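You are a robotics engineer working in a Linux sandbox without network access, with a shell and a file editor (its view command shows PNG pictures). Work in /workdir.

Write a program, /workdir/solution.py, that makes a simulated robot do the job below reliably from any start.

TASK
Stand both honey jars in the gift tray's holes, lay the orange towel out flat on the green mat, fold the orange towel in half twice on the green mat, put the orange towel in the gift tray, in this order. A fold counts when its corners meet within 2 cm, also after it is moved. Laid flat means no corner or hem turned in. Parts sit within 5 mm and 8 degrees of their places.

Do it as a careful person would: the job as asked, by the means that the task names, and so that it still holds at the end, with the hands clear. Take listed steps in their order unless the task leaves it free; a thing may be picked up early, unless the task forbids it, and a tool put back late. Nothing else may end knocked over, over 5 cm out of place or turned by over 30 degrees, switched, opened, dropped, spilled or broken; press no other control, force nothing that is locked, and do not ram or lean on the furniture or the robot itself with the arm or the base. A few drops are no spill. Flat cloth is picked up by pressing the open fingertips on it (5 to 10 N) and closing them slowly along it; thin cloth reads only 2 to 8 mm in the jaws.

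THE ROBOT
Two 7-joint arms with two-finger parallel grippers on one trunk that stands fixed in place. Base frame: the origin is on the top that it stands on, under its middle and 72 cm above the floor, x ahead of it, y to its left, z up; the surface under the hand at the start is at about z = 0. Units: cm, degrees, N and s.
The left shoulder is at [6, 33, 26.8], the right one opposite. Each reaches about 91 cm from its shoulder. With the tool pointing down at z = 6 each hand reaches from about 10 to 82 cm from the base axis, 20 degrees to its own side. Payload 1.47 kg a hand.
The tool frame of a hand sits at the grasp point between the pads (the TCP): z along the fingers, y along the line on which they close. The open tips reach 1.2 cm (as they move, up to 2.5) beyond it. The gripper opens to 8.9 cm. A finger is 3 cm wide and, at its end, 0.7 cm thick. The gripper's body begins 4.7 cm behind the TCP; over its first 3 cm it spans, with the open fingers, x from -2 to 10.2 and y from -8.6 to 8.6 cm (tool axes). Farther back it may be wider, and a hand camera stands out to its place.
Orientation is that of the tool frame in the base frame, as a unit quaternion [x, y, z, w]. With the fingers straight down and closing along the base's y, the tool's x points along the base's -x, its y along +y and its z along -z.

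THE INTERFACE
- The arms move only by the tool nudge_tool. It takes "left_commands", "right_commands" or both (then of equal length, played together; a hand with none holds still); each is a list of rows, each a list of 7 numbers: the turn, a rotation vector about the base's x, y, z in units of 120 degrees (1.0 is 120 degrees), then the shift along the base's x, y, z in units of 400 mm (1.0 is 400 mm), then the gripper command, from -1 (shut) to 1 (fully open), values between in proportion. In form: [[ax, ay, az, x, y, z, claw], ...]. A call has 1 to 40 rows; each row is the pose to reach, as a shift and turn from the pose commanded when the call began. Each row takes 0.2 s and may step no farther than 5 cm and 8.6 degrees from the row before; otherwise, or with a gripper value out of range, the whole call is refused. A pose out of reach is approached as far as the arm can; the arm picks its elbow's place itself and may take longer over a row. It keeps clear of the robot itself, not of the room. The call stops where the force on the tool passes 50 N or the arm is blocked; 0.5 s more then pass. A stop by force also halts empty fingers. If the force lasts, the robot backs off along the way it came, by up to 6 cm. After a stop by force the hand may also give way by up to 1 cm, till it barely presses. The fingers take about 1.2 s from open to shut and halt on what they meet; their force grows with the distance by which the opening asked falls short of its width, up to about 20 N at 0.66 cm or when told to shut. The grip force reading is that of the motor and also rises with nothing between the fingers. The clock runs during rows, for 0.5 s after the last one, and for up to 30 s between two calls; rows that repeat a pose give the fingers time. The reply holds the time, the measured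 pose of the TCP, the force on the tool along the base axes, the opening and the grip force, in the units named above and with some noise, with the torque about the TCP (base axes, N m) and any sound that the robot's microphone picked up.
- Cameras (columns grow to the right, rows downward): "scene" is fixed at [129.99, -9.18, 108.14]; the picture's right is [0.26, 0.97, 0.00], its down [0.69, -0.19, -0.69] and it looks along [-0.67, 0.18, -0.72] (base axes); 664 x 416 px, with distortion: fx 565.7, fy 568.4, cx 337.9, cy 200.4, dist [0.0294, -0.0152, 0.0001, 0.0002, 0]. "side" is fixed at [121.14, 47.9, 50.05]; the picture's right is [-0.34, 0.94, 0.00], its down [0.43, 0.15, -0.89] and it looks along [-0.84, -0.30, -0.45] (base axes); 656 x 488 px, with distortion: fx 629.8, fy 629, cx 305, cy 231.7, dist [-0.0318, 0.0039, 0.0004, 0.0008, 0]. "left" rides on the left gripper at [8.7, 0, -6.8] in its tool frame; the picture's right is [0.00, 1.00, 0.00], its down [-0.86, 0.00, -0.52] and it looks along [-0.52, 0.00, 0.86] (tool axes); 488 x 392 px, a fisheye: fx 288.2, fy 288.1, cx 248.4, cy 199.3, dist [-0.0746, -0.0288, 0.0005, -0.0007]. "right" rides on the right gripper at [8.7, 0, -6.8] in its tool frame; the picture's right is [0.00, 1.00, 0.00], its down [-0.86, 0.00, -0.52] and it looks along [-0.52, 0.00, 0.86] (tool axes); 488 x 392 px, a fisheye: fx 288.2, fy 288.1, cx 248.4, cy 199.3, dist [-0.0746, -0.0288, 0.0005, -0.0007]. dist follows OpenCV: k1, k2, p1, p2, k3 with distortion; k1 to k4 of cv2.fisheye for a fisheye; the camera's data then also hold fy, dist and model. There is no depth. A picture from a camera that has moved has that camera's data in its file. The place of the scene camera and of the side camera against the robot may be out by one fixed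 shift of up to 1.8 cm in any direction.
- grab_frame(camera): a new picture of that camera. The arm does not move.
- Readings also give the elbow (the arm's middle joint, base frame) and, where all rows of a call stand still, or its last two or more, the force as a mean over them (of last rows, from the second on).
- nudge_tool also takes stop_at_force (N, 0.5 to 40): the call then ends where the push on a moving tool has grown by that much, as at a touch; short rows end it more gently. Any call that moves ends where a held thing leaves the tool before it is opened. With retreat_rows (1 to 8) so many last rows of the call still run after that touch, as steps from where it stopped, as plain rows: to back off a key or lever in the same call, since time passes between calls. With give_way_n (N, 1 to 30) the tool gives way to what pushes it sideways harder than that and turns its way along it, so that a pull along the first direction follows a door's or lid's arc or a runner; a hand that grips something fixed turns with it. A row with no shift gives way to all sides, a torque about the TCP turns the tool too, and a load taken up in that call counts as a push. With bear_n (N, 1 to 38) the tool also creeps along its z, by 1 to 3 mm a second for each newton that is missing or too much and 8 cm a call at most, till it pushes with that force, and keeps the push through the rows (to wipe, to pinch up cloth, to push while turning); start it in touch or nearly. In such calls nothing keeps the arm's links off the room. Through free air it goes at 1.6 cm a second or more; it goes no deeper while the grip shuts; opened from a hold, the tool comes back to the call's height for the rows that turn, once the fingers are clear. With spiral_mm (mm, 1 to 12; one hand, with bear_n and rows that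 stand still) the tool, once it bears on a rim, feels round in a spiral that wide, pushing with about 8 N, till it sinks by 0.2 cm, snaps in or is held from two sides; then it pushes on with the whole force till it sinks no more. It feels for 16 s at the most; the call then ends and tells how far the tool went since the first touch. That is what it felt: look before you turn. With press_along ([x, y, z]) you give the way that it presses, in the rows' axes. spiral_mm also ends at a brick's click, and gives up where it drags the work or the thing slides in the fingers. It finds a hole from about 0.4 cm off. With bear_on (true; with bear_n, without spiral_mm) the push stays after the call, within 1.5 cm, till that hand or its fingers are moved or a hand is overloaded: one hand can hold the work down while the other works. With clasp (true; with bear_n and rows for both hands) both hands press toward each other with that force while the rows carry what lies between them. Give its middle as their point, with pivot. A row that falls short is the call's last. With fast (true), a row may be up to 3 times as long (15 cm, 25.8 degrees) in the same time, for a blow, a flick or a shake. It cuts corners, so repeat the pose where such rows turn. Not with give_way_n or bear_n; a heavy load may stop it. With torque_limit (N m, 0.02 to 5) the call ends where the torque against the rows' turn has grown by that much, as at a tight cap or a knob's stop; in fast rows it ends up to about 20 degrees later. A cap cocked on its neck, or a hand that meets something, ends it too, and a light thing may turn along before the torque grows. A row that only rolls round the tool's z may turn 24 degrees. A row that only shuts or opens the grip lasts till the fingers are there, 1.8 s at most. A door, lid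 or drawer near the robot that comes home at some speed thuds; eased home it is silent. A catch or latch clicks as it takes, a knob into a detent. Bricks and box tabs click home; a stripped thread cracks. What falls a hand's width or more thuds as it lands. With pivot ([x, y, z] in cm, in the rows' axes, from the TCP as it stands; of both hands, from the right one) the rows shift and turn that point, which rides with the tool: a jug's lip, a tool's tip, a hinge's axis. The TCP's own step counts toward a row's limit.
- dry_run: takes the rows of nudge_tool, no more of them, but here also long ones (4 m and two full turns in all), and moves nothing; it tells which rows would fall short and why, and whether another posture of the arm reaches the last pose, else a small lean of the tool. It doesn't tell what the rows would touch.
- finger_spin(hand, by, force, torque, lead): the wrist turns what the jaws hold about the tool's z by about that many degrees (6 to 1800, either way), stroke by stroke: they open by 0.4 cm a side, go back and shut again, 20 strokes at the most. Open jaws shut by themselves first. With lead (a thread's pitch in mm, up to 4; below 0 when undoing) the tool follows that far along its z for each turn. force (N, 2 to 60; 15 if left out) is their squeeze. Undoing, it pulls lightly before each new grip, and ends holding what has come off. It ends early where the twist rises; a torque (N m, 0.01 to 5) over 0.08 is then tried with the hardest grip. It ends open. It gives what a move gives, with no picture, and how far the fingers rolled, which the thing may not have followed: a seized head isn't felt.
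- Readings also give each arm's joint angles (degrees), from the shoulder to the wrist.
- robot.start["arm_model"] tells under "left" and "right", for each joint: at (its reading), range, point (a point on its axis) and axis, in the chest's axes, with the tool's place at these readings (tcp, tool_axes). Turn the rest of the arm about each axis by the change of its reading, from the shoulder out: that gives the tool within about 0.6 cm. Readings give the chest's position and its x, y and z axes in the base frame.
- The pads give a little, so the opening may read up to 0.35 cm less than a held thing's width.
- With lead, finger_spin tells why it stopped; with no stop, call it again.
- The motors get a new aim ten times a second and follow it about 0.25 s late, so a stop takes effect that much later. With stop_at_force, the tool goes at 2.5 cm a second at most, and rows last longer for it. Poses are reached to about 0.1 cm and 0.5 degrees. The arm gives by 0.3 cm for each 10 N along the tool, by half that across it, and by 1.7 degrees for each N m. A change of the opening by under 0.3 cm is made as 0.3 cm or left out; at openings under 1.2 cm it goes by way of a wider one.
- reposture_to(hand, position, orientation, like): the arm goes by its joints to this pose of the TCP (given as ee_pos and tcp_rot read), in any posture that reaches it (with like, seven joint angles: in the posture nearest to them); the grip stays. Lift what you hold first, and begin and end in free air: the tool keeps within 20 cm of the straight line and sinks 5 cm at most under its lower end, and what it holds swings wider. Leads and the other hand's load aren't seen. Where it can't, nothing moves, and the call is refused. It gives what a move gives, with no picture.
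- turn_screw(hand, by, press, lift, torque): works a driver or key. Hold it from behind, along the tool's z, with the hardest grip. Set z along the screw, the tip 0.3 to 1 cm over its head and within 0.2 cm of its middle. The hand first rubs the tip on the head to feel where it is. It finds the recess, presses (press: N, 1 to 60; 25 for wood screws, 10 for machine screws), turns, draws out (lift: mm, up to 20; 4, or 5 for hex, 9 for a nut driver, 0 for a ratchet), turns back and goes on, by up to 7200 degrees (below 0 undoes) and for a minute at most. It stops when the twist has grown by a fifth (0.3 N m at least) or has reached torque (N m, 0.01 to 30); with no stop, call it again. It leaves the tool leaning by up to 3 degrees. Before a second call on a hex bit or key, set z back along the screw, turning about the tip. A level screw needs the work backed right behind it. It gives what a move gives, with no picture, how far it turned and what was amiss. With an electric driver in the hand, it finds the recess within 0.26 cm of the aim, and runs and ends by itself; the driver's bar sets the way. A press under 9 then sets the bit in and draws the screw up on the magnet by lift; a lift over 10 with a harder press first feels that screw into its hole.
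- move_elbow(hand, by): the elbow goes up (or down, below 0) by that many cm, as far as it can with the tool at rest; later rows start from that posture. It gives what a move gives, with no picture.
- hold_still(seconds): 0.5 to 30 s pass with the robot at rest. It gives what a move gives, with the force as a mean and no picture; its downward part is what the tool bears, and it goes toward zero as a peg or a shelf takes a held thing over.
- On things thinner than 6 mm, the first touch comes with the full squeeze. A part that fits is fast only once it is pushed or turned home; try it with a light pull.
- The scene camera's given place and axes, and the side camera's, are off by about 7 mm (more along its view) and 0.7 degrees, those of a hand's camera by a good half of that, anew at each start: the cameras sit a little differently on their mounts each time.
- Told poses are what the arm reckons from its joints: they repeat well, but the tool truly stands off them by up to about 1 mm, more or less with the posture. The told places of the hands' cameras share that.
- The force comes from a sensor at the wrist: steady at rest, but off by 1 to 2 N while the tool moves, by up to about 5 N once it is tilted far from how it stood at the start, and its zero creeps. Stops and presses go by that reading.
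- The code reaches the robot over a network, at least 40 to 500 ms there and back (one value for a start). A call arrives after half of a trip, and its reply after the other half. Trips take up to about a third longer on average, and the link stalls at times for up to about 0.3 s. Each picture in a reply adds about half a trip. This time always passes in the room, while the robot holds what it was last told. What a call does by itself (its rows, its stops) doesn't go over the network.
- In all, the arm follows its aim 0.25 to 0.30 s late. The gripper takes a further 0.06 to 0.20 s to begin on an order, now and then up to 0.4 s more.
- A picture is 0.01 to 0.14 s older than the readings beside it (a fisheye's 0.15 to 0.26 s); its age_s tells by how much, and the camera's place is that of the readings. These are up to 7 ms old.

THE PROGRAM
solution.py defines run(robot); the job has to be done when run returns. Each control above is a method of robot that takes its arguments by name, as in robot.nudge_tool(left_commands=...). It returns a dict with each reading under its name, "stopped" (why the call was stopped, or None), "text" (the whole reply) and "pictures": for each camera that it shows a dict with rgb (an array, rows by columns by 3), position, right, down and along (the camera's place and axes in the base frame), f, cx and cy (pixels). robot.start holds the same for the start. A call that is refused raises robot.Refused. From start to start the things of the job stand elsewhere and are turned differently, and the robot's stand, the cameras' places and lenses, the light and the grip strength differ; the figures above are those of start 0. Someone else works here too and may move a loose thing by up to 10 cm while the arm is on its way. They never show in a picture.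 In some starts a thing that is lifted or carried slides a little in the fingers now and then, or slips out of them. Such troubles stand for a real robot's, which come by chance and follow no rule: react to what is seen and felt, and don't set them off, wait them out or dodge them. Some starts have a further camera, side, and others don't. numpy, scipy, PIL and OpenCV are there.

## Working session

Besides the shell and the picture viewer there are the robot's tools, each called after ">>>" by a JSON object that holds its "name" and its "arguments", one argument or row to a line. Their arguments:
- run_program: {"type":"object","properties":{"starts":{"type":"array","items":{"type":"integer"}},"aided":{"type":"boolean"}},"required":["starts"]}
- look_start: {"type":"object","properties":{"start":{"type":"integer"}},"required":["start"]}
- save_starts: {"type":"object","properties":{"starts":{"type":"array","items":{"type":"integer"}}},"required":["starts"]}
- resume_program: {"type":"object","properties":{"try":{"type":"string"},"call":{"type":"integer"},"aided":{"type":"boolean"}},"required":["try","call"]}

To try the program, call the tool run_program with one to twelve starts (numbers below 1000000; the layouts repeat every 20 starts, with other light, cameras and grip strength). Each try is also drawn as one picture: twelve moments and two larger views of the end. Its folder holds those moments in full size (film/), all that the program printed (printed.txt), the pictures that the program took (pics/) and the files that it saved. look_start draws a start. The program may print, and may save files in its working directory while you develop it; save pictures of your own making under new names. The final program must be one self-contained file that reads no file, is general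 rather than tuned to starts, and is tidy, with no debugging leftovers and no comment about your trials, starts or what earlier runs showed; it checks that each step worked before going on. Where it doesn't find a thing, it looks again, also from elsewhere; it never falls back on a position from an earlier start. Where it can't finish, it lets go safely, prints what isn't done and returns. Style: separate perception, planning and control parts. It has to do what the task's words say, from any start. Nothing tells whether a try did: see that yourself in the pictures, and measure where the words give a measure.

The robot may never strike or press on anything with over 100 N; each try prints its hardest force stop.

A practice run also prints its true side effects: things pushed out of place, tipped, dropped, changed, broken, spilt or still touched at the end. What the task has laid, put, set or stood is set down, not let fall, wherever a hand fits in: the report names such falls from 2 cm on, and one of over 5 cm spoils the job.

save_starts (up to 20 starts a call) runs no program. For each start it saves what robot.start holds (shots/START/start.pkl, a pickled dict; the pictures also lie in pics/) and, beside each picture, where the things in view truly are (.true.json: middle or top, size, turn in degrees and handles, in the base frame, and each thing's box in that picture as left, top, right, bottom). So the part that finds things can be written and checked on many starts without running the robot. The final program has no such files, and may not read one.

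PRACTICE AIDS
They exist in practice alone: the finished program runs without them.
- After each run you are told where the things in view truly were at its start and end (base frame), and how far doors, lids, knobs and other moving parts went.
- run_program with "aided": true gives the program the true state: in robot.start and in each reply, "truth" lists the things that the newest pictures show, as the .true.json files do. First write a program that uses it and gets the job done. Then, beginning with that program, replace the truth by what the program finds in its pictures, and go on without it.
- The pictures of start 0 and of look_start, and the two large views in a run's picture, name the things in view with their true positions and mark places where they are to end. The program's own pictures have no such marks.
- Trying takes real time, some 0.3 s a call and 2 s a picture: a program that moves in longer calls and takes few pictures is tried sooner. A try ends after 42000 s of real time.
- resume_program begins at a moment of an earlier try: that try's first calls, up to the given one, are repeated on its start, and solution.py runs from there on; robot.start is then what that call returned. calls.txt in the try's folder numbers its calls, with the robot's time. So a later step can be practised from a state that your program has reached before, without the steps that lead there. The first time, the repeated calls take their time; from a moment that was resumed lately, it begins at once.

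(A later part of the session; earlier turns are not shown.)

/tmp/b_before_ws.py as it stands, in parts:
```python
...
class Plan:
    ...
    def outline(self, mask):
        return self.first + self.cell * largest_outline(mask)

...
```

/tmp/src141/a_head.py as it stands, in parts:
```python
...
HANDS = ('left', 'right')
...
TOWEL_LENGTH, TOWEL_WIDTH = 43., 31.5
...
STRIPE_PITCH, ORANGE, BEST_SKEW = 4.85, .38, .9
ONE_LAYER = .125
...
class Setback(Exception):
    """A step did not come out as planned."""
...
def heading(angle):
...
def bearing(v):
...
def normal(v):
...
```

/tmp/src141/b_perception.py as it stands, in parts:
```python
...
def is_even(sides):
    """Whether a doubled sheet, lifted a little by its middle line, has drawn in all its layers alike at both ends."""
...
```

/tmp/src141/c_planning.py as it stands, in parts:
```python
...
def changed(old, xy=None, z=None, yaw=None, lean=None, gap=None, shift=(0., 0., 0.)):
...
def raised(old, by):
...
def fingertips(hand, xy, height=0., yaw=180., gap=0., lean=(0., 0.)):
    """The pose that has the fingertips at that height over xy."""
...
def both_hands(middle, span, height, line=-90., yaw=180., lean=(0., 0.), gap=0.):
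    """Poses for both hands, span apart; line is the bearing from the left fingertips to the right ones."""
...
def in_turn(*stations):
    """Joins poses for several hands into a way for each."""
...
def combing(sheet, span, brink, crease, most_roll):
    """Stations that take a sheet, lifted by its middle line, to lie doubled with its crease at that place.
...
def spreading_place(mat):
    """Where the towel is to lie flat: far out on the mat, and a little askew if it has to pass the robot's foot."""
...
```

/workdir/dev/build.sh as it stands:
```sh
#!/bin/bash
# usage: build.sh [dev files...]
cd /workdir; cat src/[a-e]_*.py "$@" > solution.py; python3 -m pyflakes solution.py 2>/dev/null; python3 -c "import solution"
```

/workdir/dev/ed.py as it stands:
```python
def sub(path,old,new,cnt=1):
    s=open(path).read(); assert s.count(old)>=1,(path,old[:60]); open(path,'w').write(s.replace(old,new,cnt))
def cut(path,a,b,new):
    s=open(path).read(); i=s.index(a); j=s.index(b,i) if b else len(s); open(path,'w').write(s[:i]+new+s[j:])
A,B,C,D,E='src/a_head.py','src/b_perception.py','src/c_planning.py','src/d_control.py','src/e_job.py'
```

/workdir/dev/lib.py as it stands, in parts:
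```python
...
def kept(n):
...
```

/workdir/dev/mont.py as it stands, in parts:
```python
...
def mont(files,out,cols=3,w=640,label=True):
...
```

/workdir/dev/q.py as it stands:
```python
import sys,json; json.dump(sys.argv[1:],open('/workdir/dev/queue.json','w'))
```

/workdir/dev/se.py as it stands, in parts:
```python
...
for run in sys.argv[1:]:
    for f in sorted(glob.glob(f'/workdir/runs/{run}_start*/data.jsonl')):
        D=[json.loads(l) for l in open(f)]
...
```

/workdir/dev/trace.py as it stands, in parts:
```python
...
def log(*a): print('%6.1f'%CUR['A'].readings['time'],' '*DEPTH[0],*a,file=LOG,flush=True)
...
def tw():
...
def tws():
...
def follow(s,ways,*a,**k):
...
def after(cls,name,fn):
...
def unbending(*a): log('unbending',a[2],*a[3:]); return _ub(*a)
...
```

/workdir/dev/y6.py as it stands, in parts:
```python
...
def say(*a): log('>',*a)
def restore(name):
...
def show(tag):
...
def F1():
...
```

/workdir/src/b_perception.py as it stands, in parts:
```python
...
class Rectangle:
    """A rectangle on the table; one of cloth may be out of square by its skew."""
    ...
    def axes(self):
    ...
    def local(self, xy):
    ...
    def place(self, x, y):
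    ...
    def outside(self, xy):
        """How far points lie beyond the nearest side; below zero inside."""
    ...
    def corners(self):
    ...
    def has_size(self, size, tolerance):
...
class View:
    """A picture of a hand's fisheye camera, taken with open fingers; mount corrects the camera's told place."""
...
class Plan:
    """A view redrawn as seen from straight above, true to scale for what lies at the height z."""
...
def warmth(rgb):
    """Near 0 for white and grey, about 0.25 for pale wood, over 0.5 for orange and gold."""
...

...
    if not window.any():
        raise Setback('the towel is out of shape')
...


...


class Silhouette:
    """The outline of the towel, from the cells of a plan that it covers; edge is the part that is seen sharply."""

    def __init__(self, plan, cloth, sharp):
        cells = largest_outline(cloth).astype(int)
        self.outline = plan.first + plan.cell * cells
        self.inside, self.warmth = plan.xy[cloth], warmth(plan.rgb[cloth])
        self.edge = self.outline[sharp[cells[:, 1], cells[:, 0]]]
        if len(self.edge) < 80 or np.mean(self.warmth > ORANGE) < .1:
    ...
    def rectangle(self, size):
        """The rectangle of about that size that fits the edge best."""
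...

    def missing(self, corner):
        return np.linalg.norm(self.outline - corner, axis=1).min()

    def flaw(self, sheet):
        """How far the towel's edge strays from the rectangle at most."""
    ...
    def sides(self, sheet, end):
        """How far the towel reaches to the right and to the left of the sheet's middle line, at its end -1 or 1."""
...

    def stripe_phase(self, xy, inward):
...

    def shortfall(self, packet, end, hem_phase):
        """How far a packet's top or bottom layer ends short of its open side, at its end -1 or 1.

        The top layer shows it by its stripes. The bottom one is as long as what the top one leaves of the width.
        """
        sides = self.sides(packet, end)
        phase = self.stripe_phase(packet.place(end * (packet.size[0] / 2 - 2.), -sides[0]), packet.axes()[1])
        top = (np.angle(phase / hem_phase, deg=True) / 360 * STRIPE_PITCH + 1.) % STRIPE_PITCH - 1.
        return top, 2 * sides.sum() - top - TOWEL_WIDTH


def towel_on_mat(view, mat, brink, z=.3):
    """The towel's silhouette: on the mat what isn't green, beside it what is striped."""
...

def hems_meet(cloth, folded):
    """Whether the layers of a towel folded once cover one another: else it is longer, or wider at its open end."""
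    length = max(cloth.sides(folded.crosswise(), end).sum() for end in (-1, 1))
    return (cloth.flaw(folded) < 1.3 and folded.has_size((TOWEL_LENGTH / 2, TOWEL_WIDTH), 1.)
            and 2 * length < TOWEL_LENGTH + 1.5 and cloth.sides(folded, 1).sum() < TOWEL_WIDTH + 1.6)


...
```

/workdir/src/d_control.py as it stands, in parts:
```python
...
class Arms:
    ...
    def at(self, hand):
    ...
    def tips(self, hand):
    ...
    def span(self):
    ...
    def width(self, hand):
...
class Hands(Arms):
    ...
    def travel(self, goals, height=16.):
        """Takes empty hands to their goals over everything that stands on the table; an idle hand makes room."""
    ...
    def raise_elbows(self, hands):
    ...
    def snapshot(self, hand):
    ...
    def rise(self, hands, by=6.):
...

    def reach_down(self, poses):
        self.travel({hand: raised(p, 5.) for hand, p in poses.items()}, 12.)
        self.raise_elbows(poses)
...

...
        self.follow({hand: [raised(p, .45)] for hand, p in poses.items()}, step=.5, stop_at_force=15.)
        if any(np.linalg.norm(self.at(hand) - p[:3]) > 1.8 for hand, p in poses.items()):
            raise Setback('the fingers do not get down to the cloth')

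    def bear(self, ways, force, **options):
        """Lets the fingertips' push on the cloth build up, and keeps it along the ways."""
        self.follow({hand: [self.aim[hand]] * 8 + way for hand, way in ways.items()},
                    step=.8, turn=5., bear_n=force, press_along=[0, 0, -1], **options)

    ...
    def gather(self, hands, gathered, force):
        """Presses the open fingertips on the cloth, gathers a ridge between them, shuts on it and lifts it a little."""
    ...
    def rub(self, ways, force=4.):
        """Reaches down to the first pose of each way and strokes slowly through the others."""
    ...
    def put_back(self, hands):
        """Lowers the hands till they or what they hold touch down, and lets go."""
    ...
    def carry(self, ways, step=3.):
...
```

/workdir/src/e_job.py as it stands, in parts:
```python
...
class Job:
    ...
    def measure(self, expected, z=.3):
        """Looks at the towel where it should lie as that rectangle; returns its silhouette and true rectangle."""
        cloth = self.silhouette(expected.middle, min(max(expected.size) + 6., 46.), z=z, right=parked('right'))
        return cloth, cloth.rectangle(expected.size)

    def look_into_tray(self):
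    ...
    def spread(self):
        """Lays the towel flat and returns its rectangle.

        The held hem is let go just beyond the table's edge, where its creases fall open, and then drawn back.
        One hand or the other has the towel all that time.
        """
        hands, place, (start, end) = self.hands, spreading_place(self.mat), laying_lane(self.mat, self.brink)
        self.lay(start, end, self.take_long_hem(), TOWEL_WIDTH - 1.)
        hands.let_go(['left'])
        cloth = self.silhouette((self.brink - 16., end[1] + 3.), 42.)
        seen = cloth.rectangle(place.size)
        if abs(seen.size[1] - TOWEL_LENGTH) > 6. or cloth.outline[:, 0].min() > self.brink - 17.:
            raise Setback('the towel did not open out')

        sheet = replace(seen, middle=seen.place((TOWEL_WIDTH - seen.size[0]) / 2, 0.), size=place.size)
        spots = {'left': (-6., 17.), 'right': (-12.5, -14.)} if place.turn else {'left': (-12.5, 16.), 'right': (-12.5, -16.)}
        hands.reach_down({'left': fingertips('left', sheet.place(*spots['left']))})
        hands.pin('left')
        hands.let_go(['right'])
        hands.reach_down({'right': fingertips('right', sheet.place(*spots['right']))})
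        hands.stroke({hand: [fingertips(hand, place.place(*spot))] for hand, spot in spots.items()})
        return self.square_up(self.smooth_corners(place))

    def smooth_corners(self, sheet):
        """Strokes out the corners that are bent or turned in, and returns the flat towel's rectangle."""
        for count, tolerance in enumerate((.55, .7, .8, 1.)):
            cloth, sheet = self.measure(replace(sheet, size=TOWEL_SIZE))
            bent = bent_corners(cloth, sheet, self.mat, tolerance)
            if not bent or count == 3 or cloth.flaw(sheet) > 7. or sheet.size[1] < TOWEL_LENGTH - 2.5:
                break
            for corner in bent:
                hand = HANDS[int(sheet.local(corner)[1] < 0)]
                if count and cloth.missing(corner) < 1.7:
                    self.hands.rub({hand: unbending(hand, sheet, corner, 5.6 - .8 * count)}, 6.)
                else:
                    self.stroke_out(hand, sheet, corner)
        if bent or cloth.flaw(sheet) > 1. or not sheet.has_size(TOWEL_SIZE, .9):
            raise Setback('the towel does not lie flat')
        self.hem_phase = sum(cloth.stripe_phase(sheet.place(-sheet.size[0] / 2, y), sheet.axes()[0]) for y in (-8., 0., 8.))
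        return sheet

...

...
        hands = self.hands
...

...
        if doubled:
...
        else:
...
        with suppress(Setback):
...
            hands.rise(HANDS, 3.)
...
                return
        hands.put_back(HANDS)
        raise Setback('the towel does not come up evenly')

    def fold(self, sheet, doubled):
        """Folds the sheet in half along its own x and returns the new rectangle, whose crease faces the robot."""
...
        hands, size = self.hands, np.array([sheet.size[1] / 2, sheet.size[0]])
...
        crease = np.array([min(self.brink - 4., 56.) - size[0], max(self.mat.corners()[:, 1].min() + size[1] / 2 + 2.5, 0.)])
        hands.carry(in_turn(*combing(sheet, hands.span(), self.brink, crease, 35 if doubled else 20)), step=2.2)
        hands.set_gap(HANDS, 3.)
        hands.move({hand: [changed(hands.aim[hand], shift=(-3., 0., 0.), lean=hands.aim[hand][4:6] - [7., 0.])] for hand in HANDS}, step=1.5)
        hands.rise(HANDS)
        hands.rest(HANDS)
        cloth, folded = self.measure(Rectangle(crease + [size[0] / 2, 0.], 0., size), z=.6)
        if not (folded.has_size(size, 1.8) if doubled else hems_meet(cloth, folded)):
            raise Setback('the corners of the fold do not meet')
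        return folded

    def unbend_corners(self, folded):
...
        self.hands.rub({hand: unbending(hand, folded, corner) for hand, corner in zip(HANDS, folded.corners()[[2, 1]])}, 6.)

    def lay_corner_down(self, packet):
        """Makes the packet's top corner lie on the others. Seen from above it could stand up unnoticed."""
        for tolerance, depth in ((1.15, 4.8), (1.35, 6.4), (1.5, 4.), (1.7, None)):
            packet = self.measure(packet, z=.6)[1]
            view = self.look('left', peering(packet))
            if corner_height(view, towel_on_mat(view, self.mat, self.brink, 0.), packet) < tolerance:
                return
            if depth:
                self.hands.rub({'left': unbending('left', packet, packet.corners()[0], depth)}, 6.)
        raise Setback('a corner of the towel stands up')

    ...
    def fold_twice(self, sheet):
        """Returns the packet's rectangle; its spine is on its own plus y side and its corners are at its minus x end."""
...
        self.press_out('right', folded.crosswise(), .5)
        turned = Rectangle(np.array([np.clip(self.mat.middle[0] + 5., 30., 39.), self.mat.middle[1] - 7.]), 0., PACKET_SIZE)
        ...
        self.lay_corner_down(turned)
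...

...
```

```bash
cd /workdir && python3 - <<'EOF'
exec(open('dev/ed.py').read())
# perception
cut(B,"    def stripe_phase(self, xy, inward):","    def shortfall(self",'''    def stripe_phase(self, xy, inward):
        """Where the top layer's stripes lie, going inward from that point of a long hem."""
        return stripe_phase(self.inside, self.warmth, xy + STRIPE_PITCH * inward, inward)

''')
sub(B,"class Silhouette:",'''def stripe_phase(points, warmths, xy, across):
    """Where the stripes lie round xy, from the warmths of the cloth at those points, as a complex number."""
    depth, along = np.moveaxis((points - xy) @ np.c_[across, normal(across)], -1, 0)
    window = (np.abs(depth) < STRIPE_PITCH / 2) & (np.abs(along) < 1.2)
    if not window.any():
        raise Setback('the towel is out of shape')
    return (warmths[window] - warmths[window].mean()) @ np.exp(2j * np.pi * depth[window] / STRIPE_PITCH)


def finger_offset(view, tips, cloth, across):
    """How far open fingertips, just over the cloth, truly stand from their told place, across the stripes."""
    plan = Plan(view, tips[:2], 4., tips[2], .04)
    y, x = np.moveaxis((plan.xy - tips[:2]) @ np.c_[across, normal(across)], -1, 0)
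    strip = (np.abs(x) < .5) & (np.abs(y) < 3.5)
    black, lit = np.percentile(plan.rgb[strip, 0], [3, 50])
    between = plan.xy[strip & (plan.rgb[..., 0] >= .65 * black + .35 * lit)].mean(0)
    plan = Plan(view, between, 4., .4, .04)
    seen = stripe_phase(plan.xy, warmth(plan.rgb), between, across)
    return np.angle(stripe_phase(cloth.inside, cloth.warmth, tips[:2], across) * seen.conj()) / (2 * np.pi) * STRIPE_PITCH


class Silhouette:''')
cut(B,"def is_even(sides):","def hems_meet","")
# control
cut(D,"    def reach_down(self, poses):","    def bear(",'''    def reach_down(self, poses):
        self.travel({hand: raised(p, 5.) for hand, p in poses.items()}, 12.)
        self.raise_elbows(poses)
        self.touch_down(poses)

    def touch_down(self, poses):
        self.follow({hand: [raised(p, .45)] for hand, p in poses.items()}, step=.5, stop_at_force=15.)
        if any(np.linalg.norm(self.at(hand) - p[:3]) > 1.8 for hand, p in poses.items()):
            raise Setback('the fingers do not get down to the cloth')

''')
cut(E,"    def lift_middle(","        crease = np.array([min(self.brink",'''    def reach_exactly(self, grips, cloth, across):
        """Reaches down to the grips, correcting them on the way by how the stripes run between the fingers."""
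        hands = self.hands
        hands.reach_down({hand: raised(grip, .7) for hand, grip in grips.items()})
        offsets = {hand: finger_offset(View(hands.snapshot(hand), self.mounts[hand]), hands.tips(hand), cloth, across)
                   for hand in grips}
        hands.touch_down({hand: changed(grip, xy=grip[:2] - np.clip(offsets[hand], -.4, .4) * across)
                          for hand, grip in grips.items()})

    def lift_middle(self, cloth, sheet, doubled):
        """Pinches all layers at both ends of the sheet's middle line; two come up evenly only from their very middle."""
        hands, (inset, gap, force) = self.hands, (1.6, 5.6, 11.) if doubled else (1.4, 4., 7.)
        grips = both_hands(sheet.middle, sheet.size[0] - 2 * inset, 0., sheet.turn, 180. + sheet.turn, gap=gap)
        if doubled:
            self.reach_exactly(grips, cloth, normal(sheet.axes()[0]))
        else:
            hands.reach_down(grips)
        with suppress(Setback):
            hands.gather(HANDS, 1.3, force)
            hands.rise(HANDS, 3.)
            if all((2.6 if doubled and hand == 'right' else 1.5) * ONE_LAYER < hands.width(hand) < .8 for hand in HANDS):
                return
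        hands.put_back(HANDS)
        raise Setback('the towel does not come up evenly')

    def fold(self, sheet, doubled):
        """Folds the sheet in half along its own x and returns the new rectangle, whose crease faces the robot."""
        cloth, sheet = self.measure(sheet, z=.6 if doubled else .3)
        hands, size = self.hands, np.array([sheet.size[1] / 2, sheet.size[0]])
        self.lift_middle(cloth, sheet, doubled)
''')
cut(E,"    def unbend_corners(","    def lay_corner_down",'''    def unbend_corners(self, folded):
        """Makes the open corners of the towel, folded once, lie down."""
        self.hands.rub({hand: unbending(hand, folded, corner) for hand, corner in zip(HANDS, folded.corners()[[2, 1]])}, 6.)

''')
sub(E,"        folded = self.fold(self.unbend_corners(self.fold(sheet, doubled=False)), doubled=True)\n","        folded = self.fold(sheet, doubled=False)\n        self.unbend_corners(folded)\n        folded = self.fold(folded, doubled=True)\n")
EOF
cat >> dev/trace.py <<'EOF'
_fo=finger_offset
def finger_offset(v,t,*a): r=_fo(v,t,*a); log('offset %.2f tips %.2f %.2f %.2f'%(r,*t)); return r
after(Job,'reach_exactly',lambda r,J,G,c,a: log('exact',*['%.2f'%((J.hands.tips(h)[:2]-G[h][:2])@a) for h in HANDS],'aim',*['%.2f'%((J.hands.aim[h][:2]-G[h][:2])@a) for h in HANDS],tws()))
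EOF
sed -i "s|CUR\['pic'\]=n='%s/%06.1f'%(KEEP,H.readings\['time'\]);|CUR['pt']=max(round(H.readings['time'],1),CUR.get('pt',0)+.1); CUR['pic']=n='%s/%06.1f'%(KEEP,CUR['pt']);|" dev/trace.py && grep -c "CUR\['pt'\]" dev/trace.py
cat >> dev/y6.py <<'EOF'

def f2test(run,finish=True):
    restore('%s_start%d'%(run,S)); R=F1(); c,R=J.measure(R,.6); say(R,'true centre',R.local(np.array(tw()['centre'][:2])))
    _g=H.gather
    def g(*a):
        _g(*a); say('after gather',*['%.2f'%R.local(H.tips(h)[:2])[1] for h in HANDS])
    H.gather=g
    J.lift_middle(c,R,True); say('w %.2f %.2f'%(H.width('left'),H.width('right')),*[towel_on_mat(View(H.snapshot(h),J.mounts[h]),J.mat,J.brink).sides(R,e) for h,e in zip(HANDS,(-1,1))])
    size=np.array([R.size[1]/2,R.size[0]]); crease=np.array([min(J.brink-4.,56.)-size[0],max(J.mat.corners()[:,1].min()+size[1]/2+2.5,0.)])
    if finish: H.carry(in_turn(*combing(R,H.span(),J.brink,crease,35)),step=2.2); show('laid')
    H.put_back(HANDS); show('free')
EOF
dev/build.sh dev/trace.py dev/y6.py && python3 dev/q.py "f2test('138')" && grep -n ' 45[2-4]\.' runs/138_start183/calls.txt | head
```

```text
1
Traceback (most recent call last):
  File "<string>", line 1, in <module>
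    import solution
  File "/workdir/solution.py", line 1689, in <module>
    for n in ('survey','locate_tray','locate_heap','loose_jars','fill_hole','move_jar','take_long_hem','trail','stroke_out','smooth_middle','right_jar'): trace(Job,n,False)
                                                                                                                                                          ~~~~~^^^^^^^^^^^^^
  File "/workdir/solution.py", line 1664, in trace
    f=getattr(cls,name)
AttributeError: type object 'Job' has no attribute 'smooth_middle'
```

```bash
cd /workdir && sed -i "s/'smooth_middle',//" dev/trace.py && dev/build.sh dev/trace.py dev/y6.py && python3 dev/q.py "f2test('138')" && grep -n ' 45[2-4]\.' runs/138_start183/calls.txt | head
```

```text
153:153 453.0 s nudge_tool
154:154 453.4 s grab_frame
```

>>> {"name": "resume_program", "arguments": {
  "try": "138_start183",
  "call": 154,
  "aided": true
}}

```text
start 183: the simulator could not run this start; take another
```

```bash
cd /workdir && ls -dtr runs/* | tail -3; cat dev/queue.json; ls $(ls -dtr runs/* | tail -1); python3 dev/q.py "f2test('141')"; df -h /workdir | tail -1
```

```text
runs/141_start237
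runs/141_start206
runs/141_start204
["f2test('138')"]calls.txt
data.jsonl
film
film.png
log.txt
pics
printed.txt
solution.py
/dev/vda        252G  5.6G   76G   7% /
```

>>> {"name": "resume_program", "arguments": {
  "try": "141_start212",
  "call": 158,
  "aided": true
}}

```text
start 212: the program ran to its end; ended at 448 s after 21 calls; force stops 0; side effects: none; picture: runs/143_start212/film.png
truly, at the start (base frame, cm): little honey jar middle [43.3, 15.0, 3.8], turned 74.0 degrees; little honey jar middle [38.2, 25.1, 3.8], turned 78.0 degrees; orange towel middle [49.5, -27.0, 2.1], its own corners [[38.7, -36.2, 0.6], [40.2, -27.8, 0.1], [61.4, -21.7, 0.7], [45.2, -31.2, 5.6]], 20% lying open; green mat top [40.0, 5.5, 0.0], turned 90.0 degrees; gift tray top [47.5, 43.0, 0.5], turned 90.0 degrees; gift tray middle [44.0, 43.0, 1.8], turned 90.0 degrees
truly, at the end (base frame, cm): little honey jar middle [29.7, 35.9, 4.3], turned 106.0 degrees; little honey jar middle [29.9, 49.9, 4.3], turned 131.0 degrees; orange towel middle [46.3, -1.1, 0.4], its own corners [[53.7, -11.2, 0.1], [52.1, -12.5, 0.9], [54.1, -11.5, 1.6], [54.0, -11.4, 0.3]], 26% lying open; green mat top [40.0, 5.5, 0.0], turned 90.0 degrees; gift tray top [47.5, 43.0, 0.5], turned 90.0 degrees; gift tray middle [44.0, 43.0, 1.8], turned 90.0 degrees; hive feeder middle [37.0, 18.2, -26.3], turned 90.0 degrees; feed hole cork middle [36.5, -11.0, -30.0], turned 90.0 degrees; wax frame middle [20.0, 14.0, -26.4], turned 90.0 degrees; wax frame middle [20.0, 18.5, -26.4], turned 90.0 degrees; mating hive middle [20.7, -3.0, -24.8], turned 90.0 degrees; vent slide middle [34.2, 29.5, -28.6], turned 90.0 degrees; entrance slide middle [42.2, 29.5, -29.1], turned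 90.0 degrees; hive board middle [28.5, -3.0, -30.9], turned 90.0 degrees; crown board middle [37.9, -30.5, -29.8], turned 90.0 degrees
```

```bash
cd /workdir && cut -c1-250 runs/143_start212/log.txt; python3 - <<'EOF'
exec(open('/workdir/dev/lib.py').read())
fs=sorted(glob.glob('/workdir/keep/143_start212/*.jpg'))
print(fs)
mont([cv2.imread(f) for f in fs[1:5]],'/workdir/dev/m.png',4,440)
EOF
```

```text
 411.0  rectangle R([43.8 -0.3] -0.5 [21.6 32. ] 0.1)
 413.4  rectangle R([43.9 -0.3] -0.5 [21.6 31.9] 0.1)
 413.4  > Rectangle(middle=array([43.9, -0.3]), turn=np.float64(-0.5016526342447063), size=array([21.6, 31.9]), skew=np.float64(0.08975789440930629)) true centre [0.3 0.2]
 420.8   offset -0.26 tips 34.70 -0.19 1.03
 420.8   offset -0.20 tips 53.12 -0.34 1.02
 422.0   exact 0.28 0.21 aim 0.26 0.20 C[[54.2,-16.1,1.5],[54.8,15.6,0.5],[54.8,15.9,0.1],[54.3,-15.7,1.1]] o0.52 top1.5 d[31.7,0.5,31.6,0.6,32.0,31.3] m[44.3,-0.1]
 431.3   gather  l[34.6,0.0,4.2] w0.40 r[53.1,-0.1,3.9] w0.49 C[[54.3,-14.1,1.8],[55.4,12.6,0.3],[55.0,13.9,0.4],[54.5,-13.7,1.3]] o0.44 top3.6 d[26.8,1.4,27.6,0.7,28.0,26.3] m[44.6,-0.2]
 431.3   > after gather 0.22 0.29
 432.7  lift_middle  l[34.8,-0.2,7.6] w0.40 r[53.4,0.1,7.8] w0.49 C[[55.0,-12.4,1.7],[55.9,10.9,0.3],[55.5,12.3,0.4],[55.2,-12.1,1.2]] o0.40 top6.9 d[23.4,1.5,24.4,0.6,24.7,23.0] m[45.0,-0.3]
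 432.7  sides [13.  12.7]
 432.7  sides [13.1 13.1]
 432.7  > w 0.40 0.49 [13.  12.7] [13.1 13.1]
 445.1  > laid spread 2.4 at [ 53.9 -11.4] [[-0.3,0.1,0.1],[-2.0,-1.1,0.9],[0.0,-0.2,1.6],[0.0,0.0,0.3]] w 0.40 0.43
 448.4  let_go  l[38.6,9.4,9.0] w3.99 r[38.6,-9.4,9.0] w4.03 C[[53.7,-11.2,0.1],[52.1,-12.5,0.9],[54.1,-11.5,1.6],[54.0,-11.4,0.3]] o0.26 top2.4 d[2.2,2.3,1.3,0.4,1.6,2.3] m[46.3,-1.1]
 448.4  > free spread 2.3 at [ 54.  -11.4] [[-0.3,0.2,0.1],[-1.9,-1.1,0.9],[0.1,-0.1,1.6],[0.0,0.0,0.3]] w 3.99 4.03
 448.4  END l[38.6,9.4,9.0] w3.99 r[38.6,-9.4,9.0] w4.03 C[[53.7,-11.2,0.1],[52.1,-12.5,0.9],[54.1,-11.5,1.6],[54.0,-11.4,0.3]] o0.26 top2.4 d[2.2,2.3,1.3,0.4,1.6,2.3] m[46.3,-1.1] cpu 1
['/workdir/keep/143_start212/0411.0.jpg', '/workdir/keep/143_start212/0413.4.jpg', '/workdir/keep/143_start212/0420.8.jpg', '/workdir/keep/143_start212/0420.9.jpg', '/workdir/keep/143_start212/0432.7.jpg', '/workdir/keep/143_start212/0432.8.jpg']
```

View /workdir/dev/m.png

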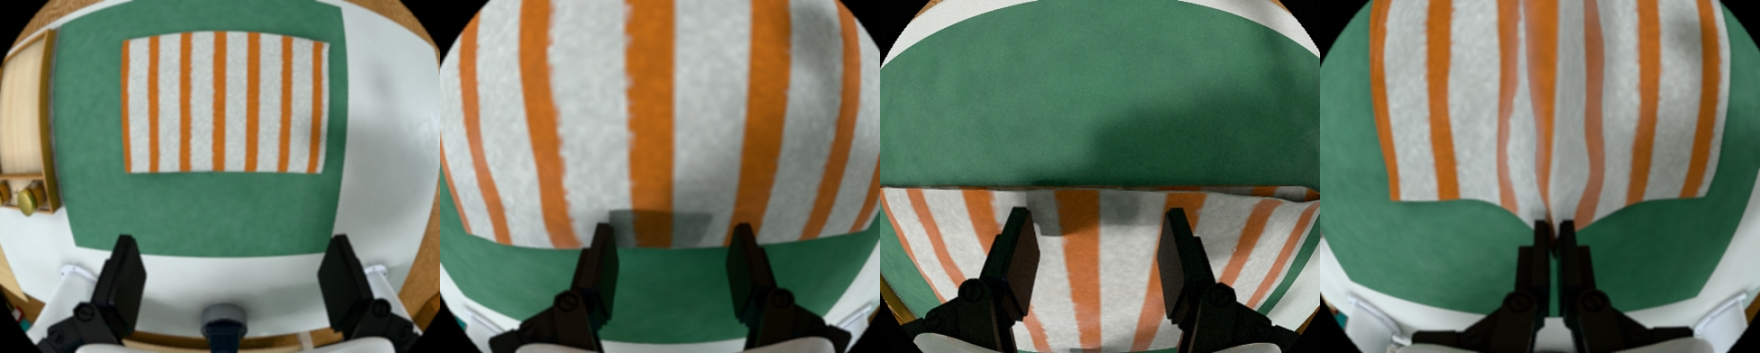

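```bash
cd /workdir && python3 - <<'EOF'
exec(open('dev/ed.py').read())
sub(B,'''    y, x = np.moveaxis((plan.xy - tips[:2]) @ np.c_[across, normal(across)], -1, 0)
    strip = (np.abs(x) < .5) & (np.abs(y) < 3.5)
    black, lit = np.percentile(plan.rgb[strip, 0], [3, 50])
    between = plan.xy[strip & (plan.rgb[..., 0] >= .65 * black + .35 * lit)].mean(0)
''','''    strip = Rectangle(tips[:2] - .5 * normal(across), bearing(across), np.array([6.8, .8])).outside(plan.xy) < 0
    black, lit = np.percentile(plan.rgb[strip].max(-1), [3, 50])
    between = plan.xy[strip & (plan.rgb.max(-1) >= .6 * black + .4 * lit)].mean(0)
''')
sub(B,'''    def missing(self, corner):''','''    def covers(self, xy):
        return cv2.pointPolygonTest(np.float32(self.outline), xy.tolist(), True) > .5

    def missing(self, corner):''')
EOF
cat > /tmp/t.py <<'EOF'
exec(open('/workdir/dev/lib.py').read())
d=kept('/workdir/keep/143_start212/0413.4'); c=towel_on_mat(d['view'],d['mat'],d['brink'],.6); ims=[]
for n,t in (('0420.8',[34.70,-.19,1.03]),('0420.9',[53.12,-.34,1.02])):
    v=kept('/workdir/keep/143_start212/'+n)['view']; a=heading(89.5); t=np.array(t); print(finger_offset(v,t,c,a))
    p=Plan(v,t[:2],4.,t[2],.04); im=show(p); s=Rectangle(t[:2]-.5*normal(a),bearing(a),np.array([6.8,.8])).outside(p.xy)<0
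    b,l=np.percentile(p.rgb[s].max(-1),[3,50]); im[s&(p.rgb.max(-1)<.6*b+.4*l)]=(255,0,0); ims.append(im); print(b,l)
mont(ims,'/workdir/dev/m.png',2,400)
for run in ('138','139','141'):
    for f in sorted(glob.glob(f'/workdir/runs/{run}_start*/data.jsonl')):
        cyc={}
        for d in map(json.loads,open(f)): cyc.setdefault(d['cycle'],[]).append(d)
        for _,L in cyc.items():
            R=[d for d in L if d['tag']=='rect' and np.prod(d['size'])>1000]
            if not R: continue
            ok=any(d['tag']=='spread' for d in L); d=kept(R[0]['pic']); c=towel_on_mat(d['view'],d['mat'],d['brink']); place=spreading_place(d['mat']); seen=c.rectangle(place.size)
            sheet=replace(seen,middle=seen.place((TOWEL_WIDTH-seen.size[0])/2,0.),size=place.size)
            spots=[(-6.,17.),(-12.5,-14.)] if place.turn else [(-12.5,16.),(-12.5,-16.)]
            m=[cv2.pointPolygonTest(np.float32(c.outline),sheet.place(*s).tolist(),True) for s in spots]
            out=max([d['mat'].outside(Rectangle(np.array(r['R'][:2]),r['R'][2],np.array(r['R'][3:5]),r['R'][5]).corners()).max() for r in R[1:]]+[-9])
            if min(m)<2 or out>2: print('OK ' if ok else 'bad',f[14:26],R[0]['t'],np.round(m,1),'o%.2f'%R[0]['open'],'out %.1f'%out)
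EOF
python3 /tmp/t.py
```

```text
-0.2037458084483399
17.248359375 71.0
-0.20970155248012493
11.140390625 82.85791015625
bad 138_start184 258.3 [-0.7  0.7] o0.67 out -9.0
bad 138_start187 395.7 [-1.3  1.1] o0.52 out -9.0
bad 138_start187 690.4 [-1.7  2.3] o0.53 out 9.8
bad 138_start191 796.8 [-0.1 -1.4] o0.64 out -9.0
bad 139_start207 285.1 [4.6 2.4] o0.78 out 3.4
OK  139_start207 501.0 [4.5 2.5] o0.85 out 2.5
bad 139_start216 277.4 [4.3 1.2] o0.74 out 3.1
bad 139_start216 453.4 [4.6 0.7] o0.77 out 1.4
bad 139_start216 878.0 [4.5 2.8] o0.80 out 2.2
OK  139_start217 304.3 [4.5 0.7] o0.83 out 2.3
OK  141_start204 1498.2 [1.8 2.5] o0.63 out -3.5
bad 141_start206 1031.5 [0.1 1.5] o0.65 out -9.0
bad 141_start206 1338.1 [-1.4 -1.1] o0.48 out -9.0
OK  141_start227 382.4 [4.4 2.6] o0.79 out 2.8
bad 141_start227 1035.4 [4.5 1.8] o0.88 out 1.5
bad 141_start227 1214.4 [  4.2 -11.9] o0.47 out -1.9
bad 141_start227 1453.0 [ 4.7 -0.4] o0.63 out 19.1
bad 141_start229 335.6 [2.8 1.6] o0.63 out -1.5
bad 141_start236 588.3 [5.  1.6] o0.89 out 2.0
OK  141_start236 767.9 [4.4 2. ] o0.86 out 1.9
bad 141_start237 311.9 [ 4.2 -5. ] o0.65 out 7.3
bad 141_start237 1351.3 [4.7 2.8] o0.84 out 2.2
```

View /workdir/dev/m.png

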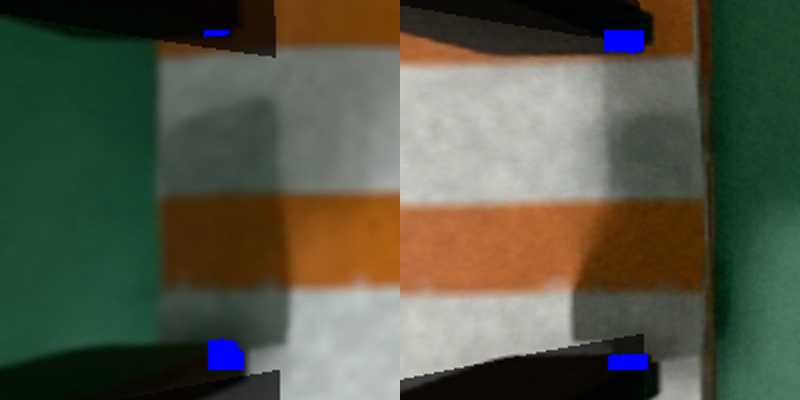

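```bash
cd /workdir && python3 - <<'EOF'
exec(open('dev/ed.py').read())
sub(B,"tips[:2] - .5 * normal(across), bearing(across), np.array([6.8, .8])","tips[:2] - .35 * normal(across), bearing(across), np.array([7.2, .7])")
sub(B,"xy.tolist(), True) > .5","xy.tolist(), True) > .3")
cut(E,"        if abs(seen.size[1] - TOWEL_LENGTH) > 6.","        hands.reach_down({'left': fingertips('left', sheet.place(*spots",'''        sheet = replace(seen, middle=seen.place((TOWEL_WIDTH - seen.size[0]) / 2, 0.), size=place.size)
        spots = {'left': (-6., 17.), 'right': (-12.5, -14.)} if place.turn else {'left': (-12.5, 16.), 'right': (-12.5, -16.)}
        if (abs(seen.size[1] - TOWEL_LENGTH) > 6. or cloth.outline[:, 0].min() > self.brink - 17.
                or not all(cloth.covers(sheet.place(*spot)) for spot in spots.values())):
            raise Setback('the towel did not open out')

''')
sub(E,'''        return cloth, cloth.rectangle(expected.size)
''','''        found = cloth.rectangle(expected.size)
        if not found.has_size(expected.size, 3.) or self.mat.outside(found.corners()).max() > 4.5:
            raise Setback('the towel is out of shape')
        return cloth, found
''')
sub(E," or cloth.flaw(sheet) > 7. or sheet.size[1] < TOWEL_LENGTH - 2.5:"," or cloth.flaw(sheet) > 7.:")
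EOF
cat dev/tp.py; python3 dev/tp.py 139 141 | tail -40 | cut -c1-200
```

```text
import sys,re,glob,json,numpy as np
np.set_printoptions(precision=1,suppress=True)
tot={}
for run in sys.argv[1:]:
  for f in sorted(glob.glob(f'runs/{run}_start*/log.txt')):
    tip=None;k=0;out=[]
    for l in open(f):
        C=re.search(r'C(\[\[.*?\]\])',l); C=np.array(json.loads(C.group(1))) if C else None
        m=re.search(r' tip \[(.*?)\] \[(.*?)\]',l)
        if m: tip=np.array(m.group(1).split(),float); inw=np.array(m.group(2).split(),float); C0=C; t0=l.split()[0]
        elif 'note |' in l: k=0;tip=None
        elif ('gather' in l) and tip is not None and C0 is not None and C is not None:
            ok='!!' not in l
            i=np.linalg.norm(C0[:,:2]-tip,axis=1).argmin(); d=np.linalg.norm(C0[i,:2]-tip)
            tot.setdefault(k,[]).append(ok)
            if not ok or k: out.append('%s#%d%s d%.1f z%.1f mv%.1f'%(t0.split('.')[0],k,'+' if ok else '-',d,C0[i,2],(C[i,:2]-C0[i,:2])@inw))
            k=0 if ok else k+1; tip=None
    if out: print(f.split('/')[1],' | '.join(out))
print({k:(sum(v),len(v)) for k,v in tot.items()})
139_start201 145#0- d0.2 z0.1 mv-0.6 | 170#1+ d0.2 z0.1 mv1.5
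139_start209 1657#0- d0.6 z1.1 mv0.5 | 1684#1- d0.3 z0.7 mv1.0 | 1710#2+ d0.3 z0.6 mv2.1
139_start213 771#0- d0.1 z0.1 mv-0.3 | 794#1- d0.1 z0.1 mv0.4 | 821#2+ d0.1 z0.1 mv3.5 | 1613#0- d0.3 z0.3 mv-0.6 | 1637#1+ d0.2 z0.3 mv2.3
139_start216 1296#0- d0.4 z0.1 mv0.4 | 1322#1- d0.2 z0.1 mv1.0 | 1346#2- d0.1 z0.1 mv0.2 | 1389#0- d0.7 z0.1 mv0.3 | 1413#1- d0.6 z0.1 mv0.3 | 1432#2+ d0.6 z0.1 mv2.2 | 1819#0- d0.2 z1.0 mv-0.5 | 1847
139_start217 156#0- d0.4 z0.1 mv-1.1 | 179#1+ d0.9 z0.1 mv3.2
141_start204 1401#0- d0.1 z0.1 mv-0.2 | 1429#1- d0.2 z0.1 mv0.2 | 1458#2+ d0.3 z0.1 mv3.5
141_start206 357#0- d0.1 z0.1 mv0.1 | 383#1- d0.1 z0.1 mv0.2 | 409#2+ d0.2 z0.1 mv3.5
141_start215 183#0- d0.3 z0.1 mv-0.4 | 211#1+ d0.3 z0.1 mv2.3 | 267#0- d0.3 z0.1 mv-0.4 | 289#1+ d0.3 z0.1 mv1.5
141_start236 167#0- d1.7 z0.1 mv1.7 | 195#1- d2.0 z0.1 mv2.5 | 224#2- d1.7 z0.1 mv1.1
141_start237 778#0- d0.2 z0.1 mv-0.1 | 806#1+ d0.3 z0.1 mv2.9
{0: (216, 230), 1: (6, 14), 2: (6, 8)}
```

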